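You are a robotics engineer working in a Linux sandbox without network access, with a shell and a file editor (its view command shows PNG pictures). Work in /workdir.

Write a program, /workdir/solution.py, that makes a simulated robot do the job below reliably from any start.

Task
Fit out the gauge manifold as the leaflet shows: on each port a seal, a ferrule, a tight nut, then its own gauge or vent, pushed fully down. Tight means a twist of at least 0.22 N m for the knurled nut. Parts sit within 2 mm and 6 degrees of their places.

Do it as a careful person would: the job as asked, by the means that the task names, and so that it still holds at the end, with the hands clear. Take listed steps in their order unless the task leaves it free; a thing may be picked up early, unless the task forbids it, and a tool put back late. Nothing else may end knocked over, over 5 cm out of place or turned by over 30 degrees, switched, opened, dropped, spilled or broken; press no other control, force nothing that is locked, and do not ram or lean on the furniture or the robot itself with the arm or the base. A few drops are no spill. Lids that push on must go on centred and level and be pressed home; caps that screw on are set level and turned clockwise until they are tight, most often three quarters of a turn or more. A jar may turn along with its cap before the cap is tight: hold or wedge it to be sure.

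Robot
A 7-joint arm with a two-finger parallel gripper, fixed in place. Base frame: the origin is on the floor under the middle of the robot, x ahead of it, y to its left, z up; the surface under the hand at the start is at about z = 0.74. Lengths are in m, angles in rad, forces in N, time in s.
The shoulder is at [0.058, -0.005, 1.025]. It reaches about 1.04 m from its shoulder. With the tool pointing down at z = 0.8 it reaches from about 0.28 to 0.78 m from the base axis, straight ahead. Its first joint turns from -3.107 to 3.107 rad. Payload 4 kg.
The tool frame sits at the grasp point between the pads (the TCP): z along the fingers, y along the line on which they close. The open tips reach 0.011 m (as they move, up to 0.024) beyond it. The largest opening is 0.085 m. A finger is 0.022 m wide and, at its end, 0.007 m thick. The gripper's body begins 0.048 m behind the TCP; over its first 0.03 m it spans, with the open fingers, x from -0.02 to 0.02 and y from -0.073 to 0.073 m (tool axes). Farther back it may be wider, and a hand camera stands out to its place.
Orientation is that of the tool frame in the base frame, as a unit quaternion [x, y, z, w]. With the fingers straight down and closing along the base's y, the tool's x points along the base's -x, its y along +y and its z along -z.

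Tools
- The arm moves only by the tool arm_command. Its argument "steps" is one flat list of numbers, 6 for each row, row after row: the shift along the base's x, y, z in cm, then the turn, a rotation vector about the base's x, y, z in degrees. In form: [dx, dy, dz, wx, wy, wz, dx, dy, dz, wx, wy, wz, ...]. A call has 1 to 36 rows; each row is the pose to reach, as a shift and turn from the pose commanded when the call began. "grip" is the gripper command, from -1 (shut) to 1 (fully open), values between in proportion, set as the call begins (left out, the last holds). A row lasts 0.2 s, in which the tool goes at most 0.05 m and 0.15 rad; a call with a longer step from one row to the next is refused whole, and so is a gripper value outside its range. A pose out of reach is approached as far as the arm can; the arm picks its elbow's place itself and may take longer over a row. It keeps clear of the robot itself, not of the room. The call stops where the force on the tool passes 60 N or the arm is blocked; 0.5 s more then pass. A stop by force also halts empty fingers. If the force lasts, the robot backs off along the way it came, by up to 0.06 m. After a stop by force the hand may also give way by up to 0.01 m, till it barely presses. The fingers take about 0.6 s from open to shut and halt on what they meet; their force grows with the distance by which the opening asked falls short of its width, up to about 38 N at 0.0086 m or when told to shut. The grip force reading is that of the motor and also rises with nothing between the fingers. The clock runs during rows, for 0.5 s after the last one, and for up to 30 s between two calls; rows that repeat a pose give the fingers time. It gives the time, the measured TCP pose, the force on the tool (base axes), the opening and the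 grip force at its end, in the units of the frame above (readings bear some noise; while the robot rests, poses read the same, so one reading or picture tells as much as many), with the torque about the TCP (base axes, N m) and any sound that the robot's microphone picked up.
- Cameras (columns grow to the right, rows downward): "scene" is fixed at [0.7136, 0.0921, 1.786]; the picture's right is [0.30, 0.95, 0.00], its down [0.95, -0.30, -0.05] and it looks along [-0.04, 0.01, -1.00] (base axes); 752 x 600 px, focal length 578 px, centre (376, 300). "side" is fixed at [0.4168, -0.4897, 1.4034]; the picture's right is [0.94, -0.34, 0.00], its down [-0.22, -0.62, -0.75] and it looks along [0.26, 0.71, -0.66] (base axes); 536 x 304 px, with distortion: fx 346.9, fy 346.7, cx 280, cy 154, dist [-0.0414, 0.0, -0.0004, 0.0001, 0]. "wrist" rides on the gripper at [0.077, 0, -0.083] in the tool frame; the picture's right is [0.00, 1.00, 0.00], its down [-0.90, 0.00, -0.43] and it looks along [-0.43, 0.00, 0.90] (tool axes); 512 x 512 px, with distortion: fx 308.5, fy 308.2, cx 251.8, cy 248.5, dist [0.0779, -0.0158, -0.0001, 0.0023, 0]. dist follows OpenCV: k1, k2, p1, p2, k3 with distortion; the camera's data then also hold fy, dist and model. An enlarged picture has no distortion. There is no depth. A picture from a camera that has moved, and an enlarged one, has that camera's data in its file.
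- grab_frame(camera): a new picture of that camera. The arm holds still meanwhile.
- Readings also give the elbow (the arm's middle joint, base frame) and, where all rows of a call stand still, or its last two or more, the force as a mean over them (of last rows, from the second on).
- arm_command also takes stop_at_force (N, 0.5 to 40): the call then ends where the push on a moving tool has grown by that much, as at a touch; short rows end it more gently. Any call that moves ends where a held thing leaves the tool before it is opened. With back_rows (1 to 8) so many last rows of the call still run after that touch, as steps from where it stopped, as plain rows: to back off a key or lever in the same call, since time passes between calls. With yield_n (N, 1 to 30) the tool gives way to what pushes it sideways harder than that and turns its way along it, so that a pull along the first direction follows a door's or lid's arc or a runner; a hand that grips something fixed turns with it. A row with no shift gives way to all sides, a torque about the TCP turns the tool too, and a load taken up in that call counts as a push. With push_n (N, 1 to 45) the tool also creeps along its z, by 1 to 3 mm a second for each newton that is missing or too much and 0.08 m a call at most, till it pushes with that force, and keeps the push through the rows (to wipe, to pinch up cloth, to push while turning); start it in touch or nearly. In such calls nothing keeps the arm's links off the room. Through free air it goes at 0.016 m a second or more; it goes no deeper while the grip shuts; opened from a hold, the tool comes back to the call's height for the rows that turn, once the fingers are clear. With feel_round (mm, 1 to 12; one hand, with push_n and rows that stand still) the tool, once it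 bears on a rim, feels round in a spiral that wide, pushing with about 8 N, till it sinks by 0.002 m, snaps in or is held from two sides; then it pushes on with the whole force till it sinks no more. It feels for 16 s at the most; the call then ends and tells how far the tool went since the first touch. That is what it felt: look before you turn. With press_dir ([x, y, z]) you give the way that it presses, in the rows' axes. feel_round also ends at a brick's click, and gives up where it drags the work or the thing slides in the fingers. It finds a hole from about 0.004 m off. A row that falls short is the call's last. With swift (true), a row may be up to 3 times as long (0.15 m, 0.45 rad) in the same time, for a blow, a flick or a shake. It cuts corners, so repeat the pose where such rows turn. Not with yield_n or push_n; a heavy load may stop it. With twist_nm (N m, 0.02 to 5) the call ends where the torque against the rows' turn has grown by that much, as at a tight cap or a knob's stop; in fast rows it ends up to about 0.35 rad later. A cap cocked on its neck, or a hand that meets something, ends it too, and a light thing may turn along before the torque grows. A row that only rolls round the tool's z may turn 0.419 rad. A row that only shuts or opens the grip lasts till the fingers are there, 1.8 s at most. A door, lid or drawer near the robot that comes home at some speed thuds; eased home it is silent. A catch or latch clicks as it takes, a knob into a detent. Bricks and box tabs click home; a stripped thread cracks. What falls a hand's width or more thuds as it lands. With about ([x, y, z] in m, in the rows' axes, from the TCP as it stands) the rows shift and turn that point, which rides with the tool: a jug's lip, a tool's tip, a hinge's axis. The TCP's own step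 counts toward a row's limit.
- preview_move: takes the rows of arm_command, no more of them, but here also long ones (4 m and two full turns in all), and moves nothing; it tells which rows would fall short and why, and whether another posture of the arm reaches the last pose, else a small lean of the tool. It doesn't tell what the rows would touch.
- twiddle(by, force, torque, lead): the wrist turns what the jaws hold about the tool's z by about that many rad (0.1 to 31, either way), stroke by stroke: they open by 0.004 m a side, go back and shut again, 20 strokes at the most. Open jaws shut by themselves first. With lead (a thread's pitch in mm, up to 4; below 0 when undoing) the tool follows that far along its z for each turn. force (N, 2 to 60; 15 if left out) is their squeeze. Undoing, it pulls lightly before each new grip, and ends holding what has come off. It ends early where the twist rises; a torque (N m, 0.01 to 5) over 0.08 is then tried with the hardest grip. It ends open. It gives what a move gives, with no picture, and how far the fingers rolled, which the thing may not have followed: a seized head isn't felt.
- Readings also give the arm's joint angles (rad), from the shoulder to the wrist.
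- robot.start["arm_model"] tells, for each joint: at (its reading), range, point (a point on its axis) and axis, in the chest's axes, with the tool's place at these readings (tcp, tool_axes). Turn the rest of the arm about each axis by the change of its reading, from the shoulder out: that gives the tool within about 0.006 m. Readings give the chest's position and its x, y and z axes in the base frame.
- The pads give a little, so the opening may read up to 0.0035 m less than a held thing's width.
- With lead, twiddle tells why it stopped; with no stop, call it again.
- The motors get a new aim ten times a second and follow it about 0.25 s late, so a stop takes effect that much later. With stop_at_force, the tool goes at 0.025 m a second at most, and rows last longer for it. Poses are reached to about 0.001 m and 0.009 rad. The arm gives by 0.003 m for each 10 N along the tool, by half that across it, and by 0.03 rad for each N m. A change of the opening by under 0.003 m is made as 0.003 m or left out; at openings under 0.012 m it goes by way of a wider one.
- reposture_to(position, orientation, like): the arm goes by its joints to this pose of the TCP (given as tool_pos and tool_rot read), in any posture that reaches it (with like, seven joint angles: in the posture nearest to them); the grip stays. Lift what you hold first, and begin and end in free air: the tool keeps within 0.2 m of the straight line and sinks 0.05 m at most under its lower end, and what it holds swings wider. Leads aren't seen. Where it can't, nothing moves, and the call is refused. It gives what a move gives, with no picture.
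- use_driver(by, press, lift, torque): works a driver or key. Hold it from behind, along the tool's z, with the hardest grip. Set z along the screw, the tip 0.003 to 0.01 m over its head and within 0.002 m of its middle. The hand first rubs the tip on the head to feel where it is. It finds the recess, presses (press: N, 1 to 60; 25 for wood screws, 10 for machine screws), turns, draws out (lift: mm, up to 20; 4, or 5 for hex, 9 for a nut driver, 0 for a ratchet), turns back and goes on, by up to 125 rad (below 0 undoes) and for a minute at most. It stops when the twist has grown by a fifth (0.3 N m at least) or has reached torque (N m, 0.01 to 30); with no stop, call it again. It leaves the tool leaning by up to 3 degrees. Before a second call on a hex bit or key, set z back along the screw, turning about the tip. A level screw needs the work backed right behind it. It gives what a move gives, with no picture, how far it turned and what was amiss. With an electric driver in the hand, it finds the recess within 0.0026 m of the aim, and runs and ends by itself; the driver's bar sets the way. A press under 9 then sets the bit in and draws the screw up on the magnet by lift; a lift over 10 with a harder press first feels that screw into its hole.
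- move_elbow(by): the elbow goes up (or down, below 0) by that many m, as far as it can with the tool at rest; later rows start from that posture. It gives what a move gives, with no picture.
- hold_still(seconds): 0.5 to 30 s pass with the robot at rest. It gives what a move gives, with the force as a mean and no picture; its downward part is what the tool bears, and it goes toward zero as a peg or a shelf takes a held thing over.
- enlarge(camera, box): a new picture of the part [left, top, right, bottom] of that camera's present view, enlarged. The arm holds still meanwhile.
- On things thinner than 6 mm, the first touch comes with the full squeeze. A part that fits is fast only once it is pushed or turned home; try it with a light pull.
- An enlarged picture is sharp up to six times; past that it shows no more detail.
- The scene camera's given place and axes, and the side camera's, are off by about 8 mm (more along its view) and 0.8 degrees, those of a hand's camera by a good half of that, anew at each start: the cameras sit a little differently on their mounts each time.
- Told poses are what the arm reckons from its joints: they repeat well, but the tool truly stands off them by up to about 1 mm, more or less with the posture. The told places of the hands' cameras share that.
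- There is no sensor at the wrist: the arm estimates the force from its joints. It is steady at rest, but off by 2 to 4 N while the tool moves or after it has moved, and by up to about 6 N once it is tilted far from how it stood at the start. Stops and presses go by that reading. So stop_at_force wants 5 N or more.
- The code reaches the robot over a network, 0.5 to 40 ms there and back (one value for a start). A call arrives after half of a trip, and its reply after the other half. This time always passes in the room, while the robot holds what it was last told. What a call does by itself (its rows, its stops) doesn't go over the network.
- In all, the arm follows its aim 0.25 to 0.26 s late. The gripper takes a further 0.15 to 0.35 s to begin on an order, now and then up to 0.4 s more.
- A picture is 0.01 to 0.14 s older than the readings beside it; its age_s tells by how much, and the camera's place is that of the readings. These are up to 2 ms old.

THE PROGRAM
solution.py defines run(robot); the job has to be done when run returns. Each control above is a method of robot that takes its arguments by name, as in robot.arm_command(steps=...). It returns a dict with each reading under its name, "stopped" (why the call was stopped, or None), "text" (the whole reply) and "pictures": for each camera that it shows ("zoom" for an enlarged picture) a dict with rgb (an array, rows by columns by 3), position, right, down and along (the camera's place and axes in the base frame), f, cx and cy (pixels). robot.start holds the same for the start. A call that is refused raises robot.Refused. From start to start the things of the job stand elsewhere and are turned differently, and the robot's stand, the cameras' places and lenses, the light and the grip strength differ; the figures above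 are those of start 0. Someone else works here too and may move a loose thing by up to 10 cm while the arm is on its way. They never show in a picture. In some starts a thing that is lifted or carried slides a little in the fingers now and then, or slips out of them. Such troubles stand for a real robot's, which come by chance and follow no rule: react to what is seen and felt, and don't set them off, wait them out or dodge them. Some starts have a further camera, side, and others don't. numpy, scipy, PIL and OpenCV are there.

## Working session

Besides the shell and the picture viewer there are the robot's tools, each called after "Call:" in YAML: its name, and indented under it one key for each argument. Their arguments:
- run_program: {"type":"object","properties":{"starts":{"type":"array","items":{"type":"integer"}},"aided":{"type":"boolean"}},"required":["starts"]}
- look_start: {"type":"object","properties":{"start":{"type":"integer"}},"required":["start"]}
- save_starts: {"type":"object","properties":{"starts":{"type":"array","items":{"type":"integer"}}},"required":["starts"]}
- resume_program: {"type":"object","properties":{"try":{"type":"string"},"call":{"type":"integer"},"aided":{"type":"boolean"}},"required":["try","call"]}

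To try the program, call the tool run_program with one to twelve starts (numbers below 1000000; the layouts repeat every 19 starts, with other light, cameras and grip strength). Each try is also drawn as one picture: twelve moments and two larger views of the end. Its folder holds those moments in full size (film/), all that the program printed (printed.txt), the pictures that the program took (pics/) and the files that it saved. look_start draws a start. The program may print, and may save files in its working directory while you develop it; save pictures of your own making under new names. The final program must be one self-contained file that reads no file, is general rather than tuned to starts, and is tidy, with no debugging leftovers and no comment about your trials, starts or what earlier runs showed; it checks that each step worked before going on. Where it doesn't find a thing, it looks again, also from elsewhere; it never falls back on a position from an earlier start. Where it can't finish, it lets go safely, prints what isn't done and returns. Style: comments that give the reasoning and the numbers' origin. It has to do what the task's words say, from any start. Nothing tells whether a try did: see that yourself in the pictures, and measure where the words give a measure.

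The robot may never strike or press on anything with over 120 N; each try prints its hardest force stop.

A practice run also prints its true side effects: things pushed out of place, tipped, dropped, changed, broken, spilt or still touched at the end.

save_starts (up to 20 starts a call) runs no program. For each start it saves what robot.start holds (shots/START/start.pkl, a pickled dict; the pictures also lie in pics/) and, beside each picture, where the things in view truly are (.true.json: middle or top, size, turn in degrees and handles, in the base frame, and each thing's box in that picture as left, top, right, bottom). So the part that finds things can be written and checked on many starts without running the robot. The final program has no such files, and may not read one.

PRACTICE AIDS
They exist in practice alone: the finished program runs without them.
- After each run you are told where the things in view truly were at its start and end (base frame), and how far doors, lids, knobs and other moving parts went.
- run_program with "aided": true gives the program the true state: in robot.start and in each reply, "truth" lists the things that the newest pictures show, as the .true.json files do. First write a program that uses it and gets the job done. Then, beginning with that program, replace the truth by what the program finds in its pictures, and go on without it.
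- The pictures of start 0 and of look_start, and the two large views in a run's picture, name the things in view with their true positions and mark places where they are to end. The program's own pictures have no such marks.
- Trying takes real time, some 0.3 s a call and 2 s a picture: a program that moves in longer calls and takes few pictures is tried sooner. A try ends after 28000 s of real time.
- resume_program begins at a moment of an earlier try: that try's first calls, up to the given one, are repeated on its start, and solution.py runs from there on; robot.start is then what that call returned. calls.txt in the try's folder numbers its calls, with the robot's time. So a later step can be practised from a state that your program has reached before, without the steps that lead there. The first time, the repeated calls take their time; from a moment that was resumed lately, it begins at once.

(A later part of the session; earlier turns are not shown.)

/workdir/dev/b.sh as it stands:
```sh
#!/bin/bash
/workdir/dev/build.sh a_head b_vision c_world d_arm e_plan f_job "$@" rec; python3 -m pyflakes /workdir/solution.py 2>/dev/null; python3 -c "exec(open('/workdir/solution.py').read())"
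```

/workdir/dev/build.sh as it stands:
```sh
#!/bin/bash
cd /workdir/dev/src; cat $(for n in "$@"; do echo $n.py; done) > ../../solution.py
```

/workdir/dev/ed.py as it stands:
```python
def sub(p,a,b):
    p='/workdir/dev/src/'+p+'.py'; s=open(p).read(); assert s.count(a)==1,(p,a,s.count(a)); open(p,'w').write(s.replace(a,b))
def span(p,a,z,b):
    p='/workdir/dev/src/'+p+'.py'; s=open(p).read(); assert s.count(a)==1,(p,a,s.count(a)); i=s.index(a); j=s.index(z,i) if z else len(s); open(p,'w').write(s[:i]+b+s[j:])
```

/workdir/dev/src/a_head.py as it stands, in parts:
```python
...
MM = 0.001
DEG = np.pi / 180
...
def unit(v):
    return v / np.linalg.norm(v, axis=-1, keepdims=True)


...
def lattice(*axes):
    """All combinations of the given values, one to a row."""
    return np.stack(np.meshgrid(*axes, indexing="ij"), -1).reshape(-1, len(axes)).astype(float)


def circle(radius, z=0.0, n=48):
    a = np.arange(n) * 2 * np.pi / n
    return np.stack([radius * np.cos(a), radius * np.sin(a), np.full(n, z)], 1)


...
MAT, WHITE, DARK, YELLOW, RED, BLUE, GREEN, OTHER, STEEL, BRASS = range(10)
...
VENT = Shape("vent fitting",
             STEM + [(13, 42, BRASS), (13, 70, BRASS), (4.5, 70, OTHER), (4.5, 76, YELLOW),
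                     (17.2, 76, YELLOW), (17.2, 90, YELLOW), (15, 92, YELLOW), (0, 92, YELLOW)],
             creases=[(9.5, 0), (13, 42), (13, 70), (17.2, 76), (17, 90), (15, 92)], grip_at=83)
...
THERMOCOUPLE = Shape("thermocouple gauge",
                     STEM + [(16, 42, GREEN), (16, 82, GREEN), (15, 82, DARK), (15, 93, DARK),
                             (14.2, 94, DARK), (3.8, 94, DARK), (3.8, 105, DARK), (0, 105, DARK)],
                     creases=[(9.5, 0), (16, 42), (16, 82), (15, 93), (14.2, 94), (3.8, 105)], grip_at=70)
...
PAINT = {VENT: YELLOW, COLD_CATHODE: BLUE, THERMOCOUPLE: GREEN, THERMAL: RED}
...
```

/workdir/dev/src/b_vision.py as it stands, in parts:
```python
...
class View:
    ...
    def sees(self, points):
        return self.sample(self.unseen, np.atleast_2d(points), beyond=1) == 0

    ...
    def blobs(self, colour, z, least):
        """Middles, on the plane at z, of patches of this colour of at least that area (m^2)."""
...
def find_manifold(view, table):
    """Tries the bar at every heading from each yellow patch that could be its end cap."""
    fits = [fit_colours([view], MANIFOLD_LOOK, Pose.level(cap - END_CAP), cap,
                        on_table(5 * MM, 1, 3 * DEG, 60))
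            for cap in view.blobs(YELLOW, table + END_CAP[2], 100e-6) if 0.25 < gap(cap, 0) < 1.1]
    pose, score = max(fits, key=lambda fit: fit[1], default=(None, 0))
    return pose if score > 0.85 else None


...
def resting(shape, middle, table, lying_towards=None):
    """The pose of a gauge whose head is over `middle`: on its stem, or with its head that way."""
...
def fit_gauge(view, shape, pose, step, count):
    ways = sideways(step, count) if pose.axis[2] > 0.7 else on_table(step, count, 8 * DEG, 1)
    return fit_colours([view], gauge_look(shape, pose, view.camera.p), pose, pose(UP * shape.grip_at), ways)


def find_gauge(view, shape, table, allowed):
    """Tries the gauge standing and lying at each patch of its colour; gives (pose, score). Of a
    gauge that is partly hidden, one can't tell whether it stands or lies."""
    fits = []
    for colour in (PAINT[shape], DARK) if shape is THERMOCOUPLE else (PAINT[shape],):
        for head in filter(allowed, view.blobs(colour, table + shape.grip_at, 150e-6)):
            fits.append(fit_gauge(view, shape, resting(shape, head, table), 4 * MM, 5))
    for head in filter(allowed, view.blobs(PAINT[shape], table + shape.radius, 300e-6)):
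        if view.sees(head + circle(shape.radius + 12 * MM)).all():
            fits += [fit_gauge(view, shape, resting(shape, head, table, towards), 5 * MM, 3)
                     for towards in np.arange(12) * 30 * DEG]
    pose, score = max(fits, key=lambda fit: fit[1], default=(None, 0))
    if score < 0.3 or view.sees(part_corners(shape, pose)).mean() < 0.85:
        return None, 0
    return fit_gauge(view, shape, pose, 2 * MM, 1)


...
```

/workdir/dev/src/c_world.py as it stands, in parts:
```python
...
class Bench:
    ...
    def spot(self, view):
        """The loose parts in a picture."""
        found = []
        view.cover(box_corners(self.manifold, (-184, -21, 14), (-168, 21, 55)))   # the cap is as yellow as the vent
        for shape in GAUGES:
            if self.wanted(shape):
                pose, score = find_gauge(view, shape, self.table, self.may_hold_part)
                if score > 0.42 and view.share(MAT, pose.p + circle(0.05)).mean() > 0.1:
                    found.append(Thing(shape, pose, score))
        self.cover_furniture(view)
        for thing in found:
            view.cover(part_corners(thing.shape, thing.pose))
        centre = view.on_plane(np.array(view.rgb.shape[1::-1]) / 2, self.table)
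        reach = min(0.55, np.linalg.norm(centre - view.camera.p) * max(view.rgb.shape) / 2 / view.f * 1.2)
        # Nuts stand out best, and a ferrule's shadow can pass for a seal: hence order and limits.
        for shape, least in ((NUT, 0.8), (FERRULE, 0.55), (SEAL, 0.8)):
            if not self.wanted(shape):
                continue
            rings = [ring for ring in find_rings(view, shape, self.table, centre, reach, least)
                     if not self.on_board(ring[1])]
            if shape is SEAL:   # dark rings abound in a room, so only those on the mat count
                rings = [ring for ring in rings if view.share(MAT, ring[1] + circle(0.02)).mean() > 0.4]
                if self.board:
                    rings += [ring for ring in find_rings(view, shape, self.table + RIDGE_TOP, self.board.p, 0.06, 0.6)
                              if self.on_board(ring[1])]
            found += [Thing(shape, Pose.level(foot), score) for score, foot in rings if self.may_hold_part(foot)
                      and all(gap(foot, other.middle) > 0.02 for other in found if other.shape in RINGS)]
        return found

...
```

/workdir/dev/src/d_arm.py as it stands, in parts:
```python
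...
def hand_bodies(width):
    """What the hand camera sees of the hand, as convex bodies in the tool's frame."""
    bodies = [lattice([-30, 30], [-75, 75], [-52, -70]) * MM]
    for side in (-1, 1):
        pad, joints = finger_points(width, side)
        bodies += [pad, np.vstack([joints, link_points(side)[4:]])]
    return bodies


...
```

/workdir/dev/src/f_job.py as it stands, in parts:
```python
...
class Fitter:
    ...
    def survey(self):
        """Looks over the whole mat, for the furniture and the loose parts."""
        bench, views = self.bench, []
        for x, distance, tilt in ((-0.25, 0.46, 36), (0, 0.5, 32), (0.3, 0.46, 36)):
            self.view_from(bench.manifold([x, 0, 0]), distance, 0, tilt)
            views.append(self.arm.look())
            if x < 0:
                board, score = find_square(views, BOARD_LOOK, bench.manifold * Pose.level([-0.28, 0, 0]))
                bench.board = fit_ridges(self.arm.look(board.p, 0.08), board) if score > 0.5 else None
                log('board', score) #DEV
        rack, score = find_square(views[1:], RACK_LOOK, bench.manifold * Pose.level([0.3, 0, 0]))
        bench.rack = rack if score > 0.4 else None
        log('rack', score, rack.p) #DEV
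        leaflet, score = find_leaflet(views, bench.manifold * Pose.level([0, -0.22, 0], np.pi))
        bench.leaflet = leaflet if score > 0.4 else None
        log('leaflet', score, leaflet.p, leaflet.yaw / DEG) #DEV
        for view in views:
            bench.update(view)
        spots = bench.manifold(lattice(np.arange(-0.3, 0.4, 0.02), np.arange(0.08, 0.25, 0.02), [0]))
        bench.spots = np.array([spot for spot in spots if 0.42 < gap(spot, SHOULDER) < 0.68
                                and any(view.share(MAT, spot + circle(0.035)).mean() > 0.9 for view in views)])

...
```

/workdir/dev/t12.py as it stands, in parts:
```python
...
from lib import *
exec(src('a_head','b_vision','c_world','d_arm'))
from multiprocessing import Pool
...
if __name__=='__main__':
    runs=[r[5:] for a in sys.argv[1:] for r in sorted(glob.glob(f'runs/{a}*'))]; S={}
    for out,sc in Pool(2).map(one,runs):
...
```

View /workdir/v/a.png

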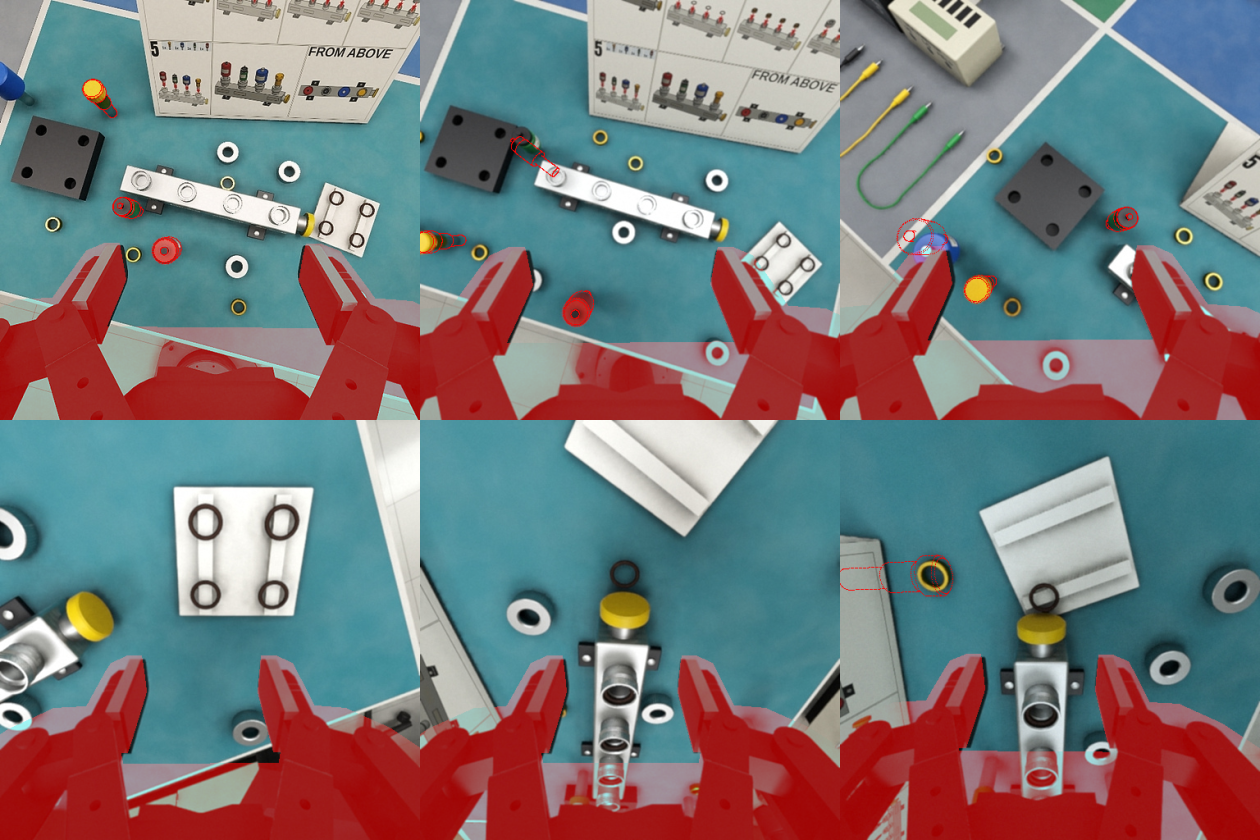

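```bash
cd /workdir; cat > /tmp/e4.py <<'EOF'
import sys; sys.path.insert(0,'/workdir/dev')
from ed import *
sub('d_arm','lattice([-30, 30], [-75, 75], [-52, -70])','lattice([-24, 24], [-50, 50], [-58, -70])')
span('b_vision','''    fits = []
    for colour in (PAINT[shape], DARK)''','    pose, score = max(fits, key=lambda fit: fit[1], default=(None, 0))\n    if score < 0.3','''    def heads(colour, height, least):
        return [head for head in view.blobs(colour, table + height, least)
                if allowed(head) and view.sees(head + circle(shape.radius + 8 * MM)).all()]

    fits = [fit_gauge(view, shape, resting(shape, head, table), 4 * MM, 5)
            for colour in [PAINT[shape], DARK][:1 + (shape is THERMOCOUPLE)] for head in heads(colour, shape.grip_at, 150e-6)]
    fits += [fit_gauge(view, shape, resting(shape, head, table, towards), 5 * MM, 3)
             for head in heads(PAINT[shape], shape.radius, 300e-6) for towards in np.arange(12) * 30 * DEG]
''')
EOF
python3 /tmp/e4.py; sed -i "s|for r in sorted(glob.glob(f'runs/{a}\*'))\]|for r in sorted(glob.glob(f'runs/{a}*')) if os.path.exists(r+'/rec.pkl')]|" dev/t12.py; OMP_NUM_THREADS=1 OPENBLAS_NUM_THREADS=1 timeout 570 python3 dev/t12.py 031 029 033
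```

```text
031_start20 22 FALSE vent fitting LYING [0.721 0.131 0.753] 0.48 | [('brass ferrule', [0.687, 0.142, 0.745], 0)]
031_start21 25 FALSE cold cathode gauge LYING [0.842 0.666 0.765] 0.60 | [('cold cathode gauge', [0.809, 0.632, 0.795], 0)]
031_start22 22 FALSE vent fitting LYING [ 0.459 -0.622  0.753] 0.60 | [('brass ferrule', [0.44, -0.596, 0.745], 0)]
031_start22 63 FALSE thermocouple gauge [ 0.195 -0.453  0.792] 0.47 | []
031_start22 80 FALSE vent fitting LYING [ 0.461 -0.619  0.753] 0.52 | [('brass ferrule', [0.44, -0.596, 0.745], 0)]
031_start23 22 FALSE vent fitting LYING [0.721 0.045 0.753] 0.43 | [('brass ferrule', [0.688, 0.05, 0.745], 0)]
031_start24 27 FALSE vent fitting LYING [0.578 0.692 0.753] 0.53 | [('brass ferrule', [0.61, 0.686, 0.745], 0)]
031_start25 22 FALSE vent fitting LYING [0.613 0.227 0.754] 0.54 | [('brass ferrule', [0.583, 0.217, 0.745], 0)]
031_start26 22 FALSE vent fitting LYING [0.674 0.203 0.753] 0.54 | [('brass ferrule', [0.715, 0.207, 0.745], 0)]
031_start26 29 FALSE thermocouple gauge [ 0.46  -0.018  0.793] 0.46 | []
031_start26 63 FALSE thermocouple gauge [ 0.44  -0.068  0.793] 0.47 | []
031_start27 22 FALSE vent fitting LYING [ 0.595 -0.291  0.754] 0.43 | [('brass ferrule', [0.618, -0.319, 0.745], 0)]
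031_start27 25 FALSE vent fitting LYING [ 0.725 -0.295  0.754] 0.59 | [('brass ferrule', [0.695, -0.283, 0.745], 0)]
031_start27 25 FALSE thermocouple gauge LYING [ 0.718 -0.154  0.756] 0.54 | [('thermocouple gauge', [0.726, -0.164, 0.793], 0)]
031_start27 29 FALSE thermocouple gauge [ 0.245 -0.296  0.793] 0.47 | [('knurled nut', [0.248, -0.285, 0.749], 0)]
031_start27 80 FALSE thermocouple gauge [ 0.213 -0.375  0.793] 0.47 | []
031_start27 93 FALSE thermocouple gauge LYING [ 0.759 -0.117  0.756] 0.65 | []
031_start28 22 FALSE vent fitting LYING [0.727 0.147 0.754] 0.44 | [('brass ferrule', [0.768, 0.156, 0.745], 0)]
029_start1 22 FALSE vent fitting LYING [0.721 0.133 0.754] 0.48 | [('brass ferrule', [0.687, 0.142, 0.745], 0)]
029_start1 116 FALSE thermocouple gauge [0.62  0.394 0.793] 0.44 | [('rubber seal', [0.585, 0.379, 0.811], 0)]
029_start1 132 FALSE thermocouple gauge [0.373 0.485 0.793] 0.44 | []
029_start1 423 FALSE vent fitting LYING [0.564 0.364 0.754] 0.54 | [('rubber seal', [0.585, 0.379, 0.811], 0), ('brass ferrule', [0.585, 0.38, 0.818], 0), ('knurled nut', [0.585, 0.38, 0.82], 0)]
029_start1 423 FALSE thermocouple gauge [0.644 0.351 0.793] 0.49 | []
029_start1 463 FALSE thermocouple gauge [0.391 0.417 0.793] 0.42 | []
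nut 173 [0.811 0.841 1.01  1.499 1.5  ]
ferrule 113 [0.589 0.637 0.799 1.251 1.365]
seal 195 [0.639 0.749 1.069 1.279 1.347]
vent fitting 13 [0.864 0.869 0.883 0.907 0.921]
thermocouple gauge 18 [0.629 0.634 0.651 0.756 0.818]
thermal gauge 17 [0.636 0.66  0.714 0.821 0.874]
cold cathode gauge 17 [0.689 0.714 0.776 0.872 0.897]
vent fitting lying 1 [0.854 0.854 0.854 0.854 0.854]
```

```bash
cd /workdir; cat > /tmp/e5.py <<'EOF'
import sys; sys.path.insert(0,'/workdir/dev')
from ed import *
sub('b_vision','''        return [head for head in view.blobs(colour, table + height, least)
                if allowed(head) and view.sees(head + circle(shape.radius + 8 * MM)).all()]''',
'''        return [head for head in view.blobs(colour, table + height, least) if allowed(head)
                and unit(view.camera.p - head)[2] > 0.55 and view.sees(head + circle(shape.radius + 8 * MM)).all()]''')
sub('b_vision','''gauge that is partly hidden, one can't tell''','''gauge that is partly hidden or seen at a flat angle, one can't tell''')
sub('c_world','''                if score > 0.42 and view''','''                # A gauge scores 0.63 to 0.9, and a ferrule up to 0.6 as the vent's knob.
                if score > (0.68 if shape is VENT else 0.55) and view''')
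sub('f_job','spot + circle(0.035)).mean() > 0.9','spot + circle(0.06)).mean() > 0.8')
EOF
python3 /tmp/e5.py; OMP_NUM_THREADS=1 OPENBLAS_NUM_THREADS=1 timeout 570 python3 dev/t12.py 031 029 033; dev/b.sh; cp -r dev/src dev/src_034
```

```text
031_start21 25 FALSE cold cathode gauge LYING [0.842 0.666 0.765] 0.60 | [('cold cathode gauge', [0.809, 0.632, 0.795], 0)]
nut 174 [0.811 0.841 1.01  1.499 1.5  ]
ferrule 124 [0.589 0.637 0.812 1.251 1.365]
seal 195 [0.639 0.749 1.069 1.279 1.347]
vent fitting 13 [0.864 0.869 0.883 0.907 0.921]
thermocouple gauge 18 [0.629 0.634 0.651 0.756 0.818]
thermal gauge 17 [0.636 0.66  0.714 0.821 0.874]
cold cathode gauge 17 [0.689 0.714 0.776 0.872 0.897]
vent fitting lying 1 [0.854 0.854 0.854 0.854 0.854]
```

Call:
run_program:
  starts: [29,30,31,32,33,34,35,36,37,38,39,40]
  aided: true

```text
start 29: the program ran to its end; ended at 820 s after 426 calls; force stops 0; side effects: none; picture: runs/034_start29/film.png
truly, at the start (base frame, m): rubber seal middle [0.674, -0.267, 0.757], turned -77.0 degrees; brass ferrule middle [0.53, 0.326, 0.745], turned 81.0 degrees; thermal gauge middle [0.758, 0.216, 0.794], turned 149.0 degrees; rubber seal middle [0.66, -0.209, 0.757], turned -77.0 degrees; brass ferrule middle [0.596, 0.065, 0.745], turned 21.0 degrees; thermocouple gauge middle [0.476, 0.046, 0.793], turned 165.0 degrees; rubber seal middle [0.616, -0.281, 0.757], turned -77.0 degrees; brass ferrule middle [0.77, 0.057, 0.745], turned -173.0 degrees; cold cathode gauge middle [0.56, 0.138, 0.795], turned 76.0 degrees; rubber seal middle [0.602, -0.223, 0.757], turned -77.0 degrees; brass ferrule middle [0.821, 0.427, 0.745], turned -154.0 degrees; vent fitting middle [0.821, 0.364, 0.786], turned 72.0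 degrees; knurled nut middle [0.548, -0.07, 0.749], turned 34.0 degrees; knurled nut middle [0.582, 0.238, 0.749], turned -29.0 degrees; knurled nut middle [0.805, -0.32, 0.749], turned 141.0 degrees; knurled nut middle [0.497, -0.186, 0.749], turned 109.0 degrees
truly, at the end (base frame, m): rubber seal middle [0.685, 0.02, 0.81], turned -80.0 degrees; brass ferrule middle [0.544, 0.108, 0.754], turned -1.0 degrees; thermal gauge middle [0.758, 0.216, 0.794], turned 149.0 degrees; rubber seal middle [0.172, -0.032, 0.048], turned -107.0 degrees; brass ferrule middle [0.685, 0.02, 0.817], turned 30.0 degrees; thermocouple gauge middle [0.685, 0.1, 0.849], turned -150.0 degrees; rubber seal middle [0.685, 0.1, 0.81], turned -77.0 degrees; brass ferrule middle [0.685, -0.06, 0.817], turned -173.0 degrees; cold cathode gauge middle [0.685, 0.02, 0.851], turned 54.0 degrees; rubber seal middle [0.685, -0.061, 0.81], turned -81.0 degrees; brass ferrule middle [0.685, 0.1, 0.817], turned 127.0 degrees; vent fitting middle [0.685, -0.06, 0.842], turned 83.0 degrees; knurled nut middle [0.685, -0.06, 0.817], turned 12.0 degrees; knurled nut middle [0.685, 0.1, 0.817], turned -84.0 degrees; knurled nut middle [0.805, -0.32, 0.749], turned 141.0 degrees; knurled nut middle [0.685, 0.02, 0.817], turned 86.0 degrees
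Not done on port 4 from the end cap: seal, ferrule, nut, tightening, thermal gauge
calls 426 wall 1289

start 30: the program ran to its end; ended at 966 s after 467 calls; force stops 0; side effects: none; picture: runs/034_start30/film.png
truly, at the start (base frame, m): rubber seal middle [0.642, -0.217, 0.757], turned -93.0 degrees; brass ferrule middle [0.629, 0.117, 0.745], turned -102.0 degrees; thermal gauge middle [0.659, 0.309, 0.794], turned 102.0 degrees; rubber seal middle [0.644, -0.157, 0.757], turned -93.0 degrees; brass ferrule middle [0.489, 0.114, 0.745], turned 121.0 degrees; thermocouple gauge middle [0.489, 0.478, 0.793], turned 53.0 degrees; rubber seal middle [0.582, -0.214, 0.757], turned -93.0 degrees; brass ferrule middle [0.396, 0.302, 0.745], turned 70.0 degrees; cold cathode gauge middle [0.458, 0.312, 0.795], turned -94.0 degrees; rubber seal middle [0.585, -0.154, 0.757], turned -93.0 degrees; brass ferrule middle [0.466, -0.004, 0.745], turned 132.0 degrees; vent fitting middle [0.785, 0.376, 0.786], turned 1.0 degrees; knurled nut middle [0.52, -0.074, 0.749], turned -10.0 degrees; knurled nut middle [0.564, 0.292, 0.749], turned 34.0 degrees; knurled nut middle [0.481, 0.246, 0.749], turned -174.0 degrees; knurled nut middle [0.481, -0.185, 0.749], turned -20.0 degrees
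truly, at the end (base frame, m): thermal gauge middle [0.585, 0.23, 0.85], turned 93.0 degrees; brass ferrule middle [0.585, -0.011, 0.817], turned 126.0 degrees; thermocouple gauge middle [0.585, 0.15, 0.849], turned 63.0 degrees; brass ferrule middle [0.585, 0.23, 0.817], turned -64.0 degrees; cold cathode gauge middle [0.585, 0.07, 0.851], turned -94.0 degrees; brass ferrule middle [0.585, 0.07, 0.817], turned 133.0 degrees; vent fitting middle [0.585, -0.01, 0.842], turned 9.0 degrees; knurled nut middle [0.585, -0.01, 0.817], turned -27.0 degrees; knurled nut middle [0.585, 0.23, 0.817], turned -63.0 degrees; knurled nut middle [0.585, 0.15, 0.817], turned -138.0 degrees; knurled nut middle [0.585, 0.07, 0.817], turned -33.0 degrees; seal board middle [0.613, -0.186, 0.747], turned -93.0 degrees; leaflet middle [0.857, 0.067, 0.873], turned -78.0 degrees
calls 467 wall 1099

start 31: the program ran to its end; ended at 1058 s after 570 calls; force stops 0; side effects: none; picture: runs/034_start31/film.png
truly, at the start (base frame, m): rubber seal middle [0.729, -0.082, 0.757], turned -74.0 degrees; brass ferrule middle [0.543, 0.226, 0.745], turned -26.0 degrees; thermal gauge middle [0.398, 0.524, 0.76], turned -121.0 degrees; rubber seal middle [0.712, -0.024, 0.757], turned -74.0 degrees; brass ferrule middle [0.695, 0.172, 0.745], turned 153.0 degrees; thermocouple gauge middle [0.373, 0.459, 0.793], turned -63.0 degrees; rubber seal middle [0.671, -0.098, 0.757], turned -74.0 degrees; brass ferrule middle [0.667, 0.41, 0.745], turned 112.0 degrees; cold cathode gauge middle [0.476, 0.417, 0.765], turned -116.0 degrees; rubber seal middle [0.655, -0.04, 0.757], turned -74.0 degrees; brass ferrule middle [0.455, 0.185, 0.745], turned 35.0 degrees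; vent fitting middle [0.344, 0.621, 0.754], turned -162.0 degrees; knurled nut middle [0.517, 0.043, 0.749], turned -105.0 degrees; knurled nut middle [0.411, 0.349, 0.749], turned -148.0 degrees; knurled nut middle [0.651, 0.093, 0.749], turned -177.0 degrees; knurled nut middle [0.436, -0.048, 0.749], turned -61.0 degrees
truly, at the end (base frame, m): brass ferrule middle [0.585, 0.38, 0.817], turned -7.0 degrees; thermal gauge middle [0.398, 0.524, 0.76], turned -121.0 degrees; brass ferrule middle [0.585, 0.14, 0.817], turned 151.0 degrees; thermocouple gauge middle [0.585, 0.3, 0.849], turned -63.0 degrees; brass ferrule middle [0.585, 0.3, 0.817], turned 110.0 degrees; cold cathode gauge middle [0.585, 0.22, 0.851], turned -97.0 degrees; brass ferrule middle [0.585, 0.22, 0.817], turned 35.0 degrees; vent fitting middle [0.436, 0.262, 0.754], turned -64.0 degrees; knurled nut middle [0.585, 0.22, 0.817], turned -93.0 degrees; knurled nut middle [0.585, 0.14, 0.817], turned 179.0 degrees; knurled nut middle [0.584, 0.377, 0.831], turned -46.0 degrees; knurled nut middle [0.585, 0.3, 0.817], turned -84.0 degrees; gauge holder middle [0.595, 0.56, 0.754], turned -90.0 degrees
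Not done on port 1 from the end cap: vent fitting
Not done on port 4 from the end cap: nut, tightening, thermal gauge
calls 570 wall 1143

start 32: the program ran to its end; ended at 966 s after 472 calls; force stops 0; side effects: none; picture: runs/034_start32/film.png
truly, at the start (base frame, m): rubber seal middle [0.734, -0.182, 0.757], turned -113.0 degrees; brass ferrule middle [0.585, 0.008, 0.745], turned -151.0 degrees; thermal gauge middle [0.589, 0.123, 0.794], turned 118.0 degrees; rubber seal middle [0.758, -0.127, 0.757], turned -113.0 degrees; brass ferrule middle [0.773, 0.216, 0.745], turned -120.0 degrees; thermocouple gauge middle [0.571, 0.254, 0.793], turned 16.0 degrees; rubber seal middle [0.679, -0.159, 0.757], turned -113.0 degrees; brass ferrule middle [0.526, 0.128, 0.745], turned -133.0 degrees; cold cathode gauge middle [0.776, 0.462, 0.795], turned -6.0 degrees; rubber seal middle [0.702, -0.104, 0.757], turned -113.0 degrees; brass ferrule middle [0.549, 0.479, 0.745], turned -141.0 degrees; vent fitting middle [0.576, 0.41, 0.786], turned 172.0 degrees; knurled nut middle [0.767, 0.321, 0.749], turned 138.0 degrees; knurled nut middle [0.771, 0.005, 0.749], turned -141.0 degrees; knurled nut middle [0.56, -0.064, 0.749], turned -141.0 degrees; knurled nut middle [0.75, 0.11, 0.749], turned -48.0 degrees
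truly, at the end (base frame, m): brass ferrule middle [0.685, 0.04, 0.817], turned -153.0 degrees; thermal gauge middle [0.685, 0.28, 0.85], turned 119.0 degrees; brass ferrule middle [0.685, 0.2, 0.817], turned -119.0 degrees; thermocouple gauge middle [0.685, 0.2, 0.849], turned 16.0 degrees; brass ferrule middle [0.685, 0.28, 0.817], turned 116.0 degrees; cold cathode gauge middle [0.685, 0.12, 0.851], turned 18.0 degrees; brass ferrule middle [0.685, 0.12, 0.817], turned -110.0 degrees; vent fitting middle [0.685, 0.04, 0.842], turned 168.0 degrees; knurled nut middle [0.685, 0.2, 0.817], turned 139.0 degrees; knurled nut middle [0.685, 0.04, 0.817], turned -144.0 degrees; knurled nut middle [0.685, 0.12, 0.817], turned -155.0 degrees; knurled nut middle [0.685, 0.28, 0.817], turned -21.0 degrees; leaflet middle [0.937, 0.227, 0.873], turned -86.0 degrees; seal board middle [0.718, -0.143, 0.747], turned -113.0 degrees; gauge holder middle [0.689, 0.445, 0.754], turned -83.0 degrees
calls 472 wall 1057

start 33: the program ran to its end; ended at 1140 s after 573 calls; force stops 0; side effects: none; picture: runs/034_start33/film.png
truly, at the start (base frame, m): rubber seal middle [0.627, -0.187, 0.757], turned -93.0 degrees; brass ferrule middle [0.568, 0.089, 0.745], turned 124.0 degrees; thermal gauge middle [0.545, 0.254, 0.794], turned -43.0 degrees; rubber seal middle [0.63, -0.127, 0.757], turned -93.0 degrees; brass ferrule middle [0.519, 0.056, 0.745], turned 5.0 degrees; thermocouple gauge middle [0.558, 0.423, 0.793], turned -57.0 degrees; rubber seal middle [0.567, -0.184, 0.757], turned -93.0 degrees; brass ferrule middle [0.581, 0.349, 0.745], turned -104.0 degrees; cold cathode gauge middle [0.749, 0.149, 0.795], turned -83.0 degrees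; rubber seal middle [0.57, -0.124, 0.757], turned -93.0 degrees; brass ferrule middle [0.854, 0.237, 0.745], turned -164.0 degrees; vent fitting middle [0.639, 0.261, 0.786], turned 131.0 degrees; knurled nut middle [0.493, -0.151, 0.749], turned 15.0 degrees; knurled nut middle [0.47, -0.275, 0.749], turned 122.0 degrees; knurled nut middle [0.75, -0.144, 0.749], turned 36.0 degrees; knurled nut middle [0.561, -0.261, 0.749], turned -123.0 degrees
truly, at the end (base frame, m): brass ferrule middle [0.685, -0.06, 0.817], turned 123.0 degrees; thermal gauge middle [0.685, 0.18, 0.85], turned -47.0 degrees; brass ferrule middle [0.685, 0.02, 0.817], turned 8.0 degrees; thermocouple gauge middle [0.685, 0.1, 0.849], turned -37.0 degrees; brass ferrule middle [0.685, 0.1, 0.817], turned -135.0 degrees; cold cathode gauge middle [0.685, 0.02, 0.851], turned -82.0 degrees; brass ferrule middle [0.685, 0.18, 0.817], turned -168.0 degrees; vent fitting middle [0.685, -0.06, 0.842], turned 112.0 degrees; knurled nut middle [0.685, 0.02, 0.817], turned -3.0 degrees; knurled nut middle [0.685, 0.18, 0.817], turned 162.0 degrees; knurled nut middle [0.685, -0.06, 0.817], turned 26.0 degrees; knurled nut middle [0.685, 0.1, 0.817], turned -157.0 degrees; leaflet middle [0.928, -0.03, 0.873], turned -89.0 degrees; seal board middle [0.599, -0.154, 0.747], turned -92.0 degrees; gauge holder middle [0.695, 0.36, 0.754], turned -90.0 degrees
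calls 573 wall 1290

start 34: the program ran to its end; ended at 935 s after 458 calls; force stops 0; side effects: none; picture: runs/034_start34/film.png
truly, at the start (base frame, m): rubber seal middle [0.727, -0.2, 0.757], turned -99.0 degrees; brass ferrule middle [0.55, -0.07, 0.745], turned -33.0 degrees; thermal gauge middle [0.64, 0.527, 0.794], turned -82.0 degrees; rubber seal middle [0.736, -0.141, 0.757], turned -99.0 degrees; brass ferrule middle [0.563, 0.079, 0.745], turned -140.0 degrees; thermocouple gauge middle [0.576, 0.234, 0.793], turned -18.0 degrees; rubber seal middle [0.668, -0.191, 0.757], turned -99.0 degrees; brass ferrule middle [0.766, 0.221, 0.745], turned 42.0 degrees; cold cathode gauge middle [0.755, 0.302, 0.795], turned -104.0 degrees; rubber seal middle [0.677, -0.132, 0.757], turned -99.0 degrees; brass ferrule middle [0.483, 0.323, 0.745], turned -24.0 degrees; vent fitting middle [0.495, 0.424, 0.786], turned 6.0 degrees; knurled nut middle [0.461, -0.043, 0.749], turned 99.0 degrees; knurled nut middle [0.633, 0.099, 0.749], turned -66.0 degrees; knurled nut middle [0.553, -0.154, 0.749], turned 163.0 degrees; knurled nut middle [0.566, 0.001, 0.749], turned -30.0 degrees
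truly, at the end (base frame, m): brass ferrule middle [0.686, 0.07, 0.817], turned -33.0 degrees; thermal gauge middle [0.685, 0.23, 0.85], turned -102.0 degrees; brass ferrule middle [0.685, -0.01, 0.817], turned -140.0 degrees; thermocouple gauge middle [0.685, 0.15, 0.849], turned -28.0 degrees; brass ferrule middle [0.685, 0.23, 0.817], turned 32.0 degrees; cold cathode gauge middle [0.685, 0.07, 0.851], turned -105.0 degrees; brass ferrule middle [0.685, 0.15, 0.817], turned -25.0 degrees; vent fitting middle [0.685, -0.01, 0.842], turned 9.0 degrees; knurled nut middle [0.685, 0.23, 0.817], turned 108.0 degrees; knurled nut middle [0.685, 0.15, 0.817], turned -64.0 degrees; knurled nut middle [0.685, 0.07, 0.817], turned 145.0 degrees; knurled nut middle [0.685, -0.01, 0.817], turned -40.0 degrees; gauge holder middle [0.695, 0.41, 0.754], turned -90.0 degrees; leaflet middle [0.917, 0.014, 0.873], turned -93.0 degrees
calls 458 wall 1044

start 35: the program ran to its end; ended at 922 s after 462 calls; force stops 0; side effects: none; picture: runs/034_start35/film.png
truly, at the start (base frame, m): rubber seal middle [0.665, -0.076, 0.757], turned -58.0 degrees; brass ferrule middle [0.416, 0.224, 0.745], turned 170.0 degrees; thermal gauge middle [0.473, 0.514, 0.794], turned -101.0 degrees; rubber seal middle [0.633, -0.025, 0.757], turned -58.0 degrees; brass ferrule middle [0.684, 0.231, 0.745], turned 63.0 degrees; thermocouple gauge middle [0.544, 0.392, 0.793], turned 31.0 degrees; rubber seal middle [0.614, -0.108, 0.757], turned -58.0 degrees; brass ferrule middle [0.572, 0.231, 0.745], turned 33.0 degrees; cold cathode gauge middle [0.531, 0.313, 0.795], turned 143.0 degrees; rubber seal middle [0.582, -0.057, 0.757], turned -58.0 degrees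; brass ferrule middle [0.464, 0.267, 0.745], turned 166.0 degrees; vent fitting middle [0.591, 0.636, 0.786], turned -7.0 degrees; knurled nut middle [0.484, 0.087, 0.749], turned 70.0 degrees; knurled nut middle [0.549, 0.149, 0.749], turned -99.0 degrees; knurled nut middle [0.468, -0.142, 0.749], turned -74.0 degrees; knurled nut middle [0.501, -0.049, 0.749], turned 3.0 degrees
truly, at the end (base frame, m): brass ferrule middle [0.635, 0.33, 0.817], turned 170.0 degrees; thermal gauge middle [0.635, 0.33, 0.85], turned -101.0 degrees; thermocouple gauge middle [0.635, 0.25, 0.849], turned 6.0 degrees; brass ferrule middle [0.635, 0.17, 0.817], turned 53.0 degrees; cold cathode gauge middle [0.635, 0.17, 0.851], turned 142.0 degrees; brass ferrule middle [0.635, 0.25, 0.817], turned 136.0 degrees; vent fitting middle [0.635, 0.09, 0.842], turned -7.0 degrees; knurled nut middle [0.635, 0.25, 0.817], turned 45.0 degrees; knurled nut middle [0.635, 0.09, 0.817], turned -105.0 degrees; knurled nut middle [0.635, 0.33, 0.817], turned -84.0 degrees; knurled nut middle [0.635, 0.17, 0.817], turned -35.0 degrees; seal board middle [0.622, -0.066, 0.747], turned -58.0 degrees; leaflet middle [0.888, 0.134, 0.873], turned -81.0 degrees
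calls 462 wall 1019

start 36: the program ran to its end; ended at 896 s after 456 calls; force stops 0; side effects: none; picture: runs/034_start36/film.png
truly, at the start (base frame, m): rubber seal middle [0.617, -0.231, 0.757], turned -76.0 degrees; brass ferrule middle [0.533, 0.052, 0.745], turned -138.0 degrees; thermal gauge middle [0.483, 0.49, 0.794], turned 121.0 degrees; rubber seal middle [0.603, -0.173, 0.757], turned -76.0 degrees; brass ferrule middle [0.678, 0.031, 0.745], turned -115.0 degrees; thermocouple gauge middle [0.667, 0.264, 0.793], turned 170.0 degrees; rubber seal middle [0.559, -0.245, 0.757], turned -76.0 degrees; brass ferrule middle [0.651, 0.107, 0.745], turned -83.0 degrees; cold cathode gauge middle [0.386, 0.378, 0.795], turned 75.0 degrees; rubber seal middle [0.545, -0.187, 0.757], turned -76.0 degrees; brass ferrule middle [0.444, -0.05, 0.745], turned -47.0 degrees; vent fitting middle [0.442, 0.145, 0.786], turned -105.0 degrees; knurled nut middle [0.407, -0.122, 0.749], turned -1.0 degrees; knurled nut middle [0.675, 0.201, 0.749], turned 51.0 degrees; knurled nut middle [0.76, -0.244, 0.749], turned 58.0 degrees; knurled nut middle [0.502, -0.322, 0.749], turned 78.0 degrees
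truly, at the end (base frame, m): brass ferrule middle [0.585, -0.06, 0.817], turned -136.0 degrees; thermal gauge middle [0.585, 0.18, 0.85], turned 121.0 degrees; brass ferrule middle [0.585, 0.02, 0.817], turned -86.0 degrees; thermocouple gauge middle [0.585, 0.1, 0.849], turned 160.0 degrees; cold cathode gauge middle [0.585, 0.02, 0.851], turned 64.0 degrees; brass ferrule middle [0.585, 0.1, 0.817], turned -46.0 degrees; vent fitting middle [0.585, -0.06, 0.842], turned -105.0 degrees; knurled nut middle [0.585, 0.18, 0.817], turned -25.0 degrees; knurled nut middle [0.585, -0.06, 0.817], turned 6.0 degrees; knurled nut middle [0.585, 0.1, 0.817], turned 40.0 degrees; knurled nut middle [0.585, 0.02, 0.817], turned 33.0 degrees; leaflet middle [0.835, 0.15, 0.873], turned -94.0 degrees; seal board middle [0.581, -0.209, 0.747], turned -76.0 degrees; gauge holder middle [0.595, 0.36, 0.754], turned -90.0 degrees
calls 456 wall 982

start 37: the program ran to its end; ended at 1096 s after 590 calls; force stops 0; side effects: none; picture: runs/034_start37/film.png
truly, at the start (base frame, m): rubber seal middle [0.701, -0.187, 0.757], turned -102.0 degrees; brass ferrule middle [0.516, 0.282, 0.745], turned 55.0 degrees; thermal gauge middle [0.877, 0.398, 0.794], turned 172.0 degrees; rubber seal middle [0.713, -0.129, 0.757], turned -102.0 degrees; brass ferrule middle [0.473, 0.198, 0.745], turned 87.0 degrees; thermocouple gauge middle [0.717, 0.548, 0.793], turned -31.0 degrees; rubber seal middle [0.642, -0.175, 0.757], turned -102.0 degrees; brass ferrule middle [0.484, 0.392, 0.745], turned 139.0 degrees; cold cathode gauge middle [0.564, 0.197, 0.795], turned -106.0 degrees; rubber seal middle [0.655, -0.117, 0.757], turned -102.0 degrees; brass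 ferrule middle [0.805, 0.418, 0.745], turned 121.0 degrees; vent fitting middle [0.722, 0.137, 0.786], turned -58.0 degrees; knurled nut middle [0.579, 0.106, 0.749], turned 151.0 degrees; knurled nut middle [0.791, -0.284, 0.749], turned 143.0 degrees; knurled nut middle [0.567, -0.133, 0.749], turned 129.0 degrees; knurled nut middle [0.507, 0.058, 0.749], turned 46.0 degrees
truly, at the end (base frame, m): brass ferrule middle [0.685, 0.15, 0.817], turned 56.0 degrees; thermal gauge middle [0.685, 0.23, 0.85], turned -151.0 degrees; brass ferrule middle [0.685, 0.07, 0.817], turned 77.0 degrees; thermocouple gauge middle [0.685, 0.15, 0.849], turned -13.0 degrees; rubber seal middle [0.685, -0.01, 0.81], turned -99.0 degrees; brass ferrule middle [0.685, -0.01, 0.817], turned 128.0 degrees; cold cathode gauge middle [0.685, 0.07, 0.851], turned -116.0 degrees; brass ferrule middle [0.685, 0.23, 0.817], turned 89.0 degrees; vent fitting middle [0.722, 0.137, 0.786], turned -58.0 degrees; knurled nut middle [0.685, 0.07, 0.817], turned 145.0 degrees; knurled nut middle [0.685, 0.23, 0.817], turned 148.0 degrees; knurled nut middle [0.685, -0.01, 0.817], turned 110.0 degrees; knurled nut middle [0.685, 0.15, 0.817], turned 28.0 degrees; leaflet middle [0.963, 0.116, 0.873], turned -105.0 degrees; gauge holder middle [0.695, 0.41, 0.754], turned -90.0 degrees; seal board middle [0.678, -0.151, 0.747], turned -101.0 degrees
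Not done on port 1 from the end cap: vent fitting
calls 590 wall 1231

start 38: the program ran to its end; ended at 1039 s after 535 calls; force stops 0; side effects: none; picture: runs/034_start38/film.png
truly, at the start (base frame, m): rubber seal middle [0.741, -0.128, 0.757], turned -98.0 degrees; brass ferrule middle [0.728, 0.135, 0.745], turned 113.0 degrees; thermal gauge middle [0.585, 0.206, 0.794], turned 79.0 degrees; rubber seal middle [0.749, -0.069, 0.757], turned -98.0 degrees; brass ferrule middle [0.511, 0.061, 0.745], turned -15.0 degrees; thermocouple gauge middle [0.634, 0.291, 0.793], turned 178.0 degrees; rubber seal middle [0.682, -0.12, 0.757], turned -98.0 degrees; brass ferrule middle [0.571, 0.437, 0.745], turned 134.0 degrees; cold cathode gauge middle [0.795, 0.562, 0.795], turned -150.0 degrees; rubber seal middle [0.69, -0.061, 0.757], turned -98.0 degrees; brass ferrule middle [0.554, 0.274, 0.745], turned 85.0 degrees; vent fitting middle [0.812, 0.394, 0.786], turned 4.0 degrees; knurled nut middle [0.581, 0.083, 0.749], turned 25.0 degrees; knurled nut middle [0.777, 0.028, 0.749], turned -146.0 degrees; knurled nut middle [0.786, 0.149, 0.749], turned -101.0 degrees; knurled nut middle [0.575, -0.137, 0.749], turned -13.0 degrees
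truly, at the end (base frame, m): rubber seal middle [0.685, 0.199, 0.81], turned -102.0 degrees; thermal gauge middle [0.685, 0.28, 0.85], turned 82.0 degrees; rubber seal middle [0.685, 0.04, 0.81], turned -96.0 degrees; brass ferrule middle [0.685, 0.12, 0.817], turned -14.0 degrees; thermocouple gauge middle [0.685, 0.2, 0.849], turned -169.0 degrees; rubber seal middle [0.685, 0.12, 0.81], turned -96.0 degrees; brass ferrule middle [0.685, 0.04, 0.817], turned 124.0 degrees; cold cathode gauge middle [0.685, 0.12, 0.851], turned 123.0 degrees; brass ferrule middle [0.686, 0.2, 0.817], turned 115.0 degrees; vent fitting middle [0.685, 0.04, 0.842], turned 13.0 degrees; knurled nut middle [0.685, 0.04, 0.817], turned -7.0 degrees; knurled nut middle [0.685, 0.12, 0.817], turned -139.0 degrees; knurled nut middle [0.685, 0.28, 0.817], turned -95.0 degrees; knurled nut middle [0.685, 0.2, 0.817], turned -27.0 degrees; leaflet middle [0.964, 0.121, 0.873], turned -78.0 degrees; seal board middle [0.716, -0.095, 0.747], turned -98.0 degrees
calls 535 wall 1164

start 39: the program ran to its end; ended at 934 s after 462 calls; force stops 0; side effects: none; picture: runs/034_start39/film.png
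truly, at the start (base frame, m): rubber seal middle [0.644, -0.123, 0.757], turned -124.0 degrees; brass ferrule middle [0.633, 0.076, 0.745], turned -145.0 degrees; thermal gauge middle [0.671, 0.284, 0.794], turned 43.0 degrees; rubber seal middle [0.678, -0.073, 0.757], turned -124.0 degrees; brass ferrule middle [0.687, 0.142, 0.745], turned -100.0 degrees; thermocouple gauge middle [0.766, 0.567, 0.793], turned 91.0 degrees; rubber seal middle [0.595, -0.089, 0.757], turned -124.0 degrees; brass ferrule middle [0.452, 0.607, 0.745], turned 88.0 degrees; cold cathode gauge middle [0.625, 0.462, 0.795], turned -105.0 degrees; rubber seal middle [0.629, -0.039, 0.757], turned -124.0 degrees; brass ferrule middle [0.418, 0.119, 0.745], turned -125.0 degrees; vent fitting middle [0.402, 0.415, 0.786], turned 146.0 degrees; knurled nut middle [0.474, 0.449, 0.749], turned -63.0 degrees; knurled nut middle [0.496, 0.269, 0.749], turned -69.0 degrees; knurled nut middle [0.459, -0.074, 0.749], turned -170.0 degrees; knurled nut middle [0.423, 0.013, 0.749], turned 77.0 degrees
truly, at the end (base frame, m): brass ferrule middle [0.585, 0.22, 0.817], turned -145.0 degrees; thermal gauge middle [0.585, 0.38, 0.85], turned 42.0 degrees; brass ferrule middle [0.585, 0.14, 0.817], turned -103.0 degrees; thermocouple gauge middle [0.585, 0.3, 0.849], turned 117.0 degrees; brass ferrule middle [0.585, 0.3, 0.817], turned 87.0 degrees; cold cathode gauge middle [0.585, 0.22, 0.851], turned -115.0 degrees; brass ferrule middle [0.586, 0.38, 0.817], turned -122.0 degrees; vent fitting middle [0.585, 0.14, 0.842], turned 136.0 degrees; knurled nut middle [0.585, 0.22, 0.817], turned -101.0 degrees; knurled nut middle [0.585, 0.14, 0.817], turned -94.0 degrees; knurled nut middle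 [0.585, 0.38, 0.817], turned 160.0 degrees; knurled nut middle [0.585, 0.3, 0.817], turned 66.0 degrees; leaflet middle [0.853, 0.21, 0.873], turned -98.0 degrees; gauge holder middle [0.595, 0.56, 0.754], turned -90.0 degrees
calls 462 wall 1035

start 40: the program ran to its end; ended at 962 s after 465 calls; force stops 0; side effects: none; picture: runs/034_start40/film.png
truly, at the start (base frame, m): rubber seal middle [0.702, -0.128, 0.757], turned -98.0 degrees; brass ferrule middle [0.422, 0.264, 0.745], turned 147.0 degrees; thermal gauge middle [0.691, 0.646, 0.794], turned 3.0 degrees; rubber seal middle [0.711, -0.069, 0.757], turned -98.0 degrees; brass ferrule middle [0.572, -0.065, 0.745], turned 161.0 degrees; thermocouple gauge middle [0.518, 0.265, 0.793], turned 33.0 degrees; rubber seal middle [0.643, -0.12, 0.757], turned -98.0 degrees; brass ferrule middle [0.468, 0.203, 0.745], turned 25.0 degrees; cold cathode gauge middle [0.809, 0.632, 0.795], turned 105.0 degrees; rubber seal middle [0.651, -0.06, 0.757], turned -98.0 degrees; brass ferrule middle [0.553, 0.412, 0.745], turned 172.0 degrees; vent fitting middle [0.542, 0.216, 0.754], turned 111.0 degrees; knurled nut middle [0.58, 0.026, 0.749], turned 101.0 degrees; knurled nut middle [0.726, 0.014, 0.749], turned 23.0 degrees; knurled nut middle [0.495, 0.12, 0.749], turned 173.0 degrees; knurled nut middle [0.542, -0.195, 0.749], turned 93.0 degrees
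truly, at the end (base frame, m): rubber seal middle [0.635, 0.33, 0.81], turned -69.0 degrees; brass ferrule middle [0.635, 0.33, 0.817], turned 147.0 degrees; thermal gauge middle [0.635, 0.33, 0.85], turned -37.0 degrees; rubber seal middle [0.635, 0.17, 0.81], turned -88.0 degrees; brass ferrule middle [0.635, 0.17, 0.817], turned 161.0 degrees; thermocouple gauge middle [0.635, 0.25, 0.849], turned 27.0 degrees; rubber seal middle [0.635, 0.25, 0.81], turned -80.0 degrees; brass ferrule middle [0.635, 0.25, 0.817], turned 26.0 degrees; cold cathode gauge middle [0.635, 0.17, 0.851], turned 66.0 degrees; rubber seal middle [0.635, 0.09, 0.81], turned -101.0 degrees; brass ferrule middle [0.635, 0.09, 0.817], turned 163.0 degrees; vent fitting middle [0.635, 0.09, 0.842], turned 68.0 degrees; knurled nut middle [0.635, 0.09, 0.817], turned 132.0 degrees; knurled nut middle [0.635, 0.17, 0.817], turned 21.0 degrees; knurled nut middle [0.635, 0.25, 0.817], turned 144.0 degrees; knurled nut middle [0.635, 0.33, 0.817], turned 77.0 degrees
calls 465 wall 1086
```

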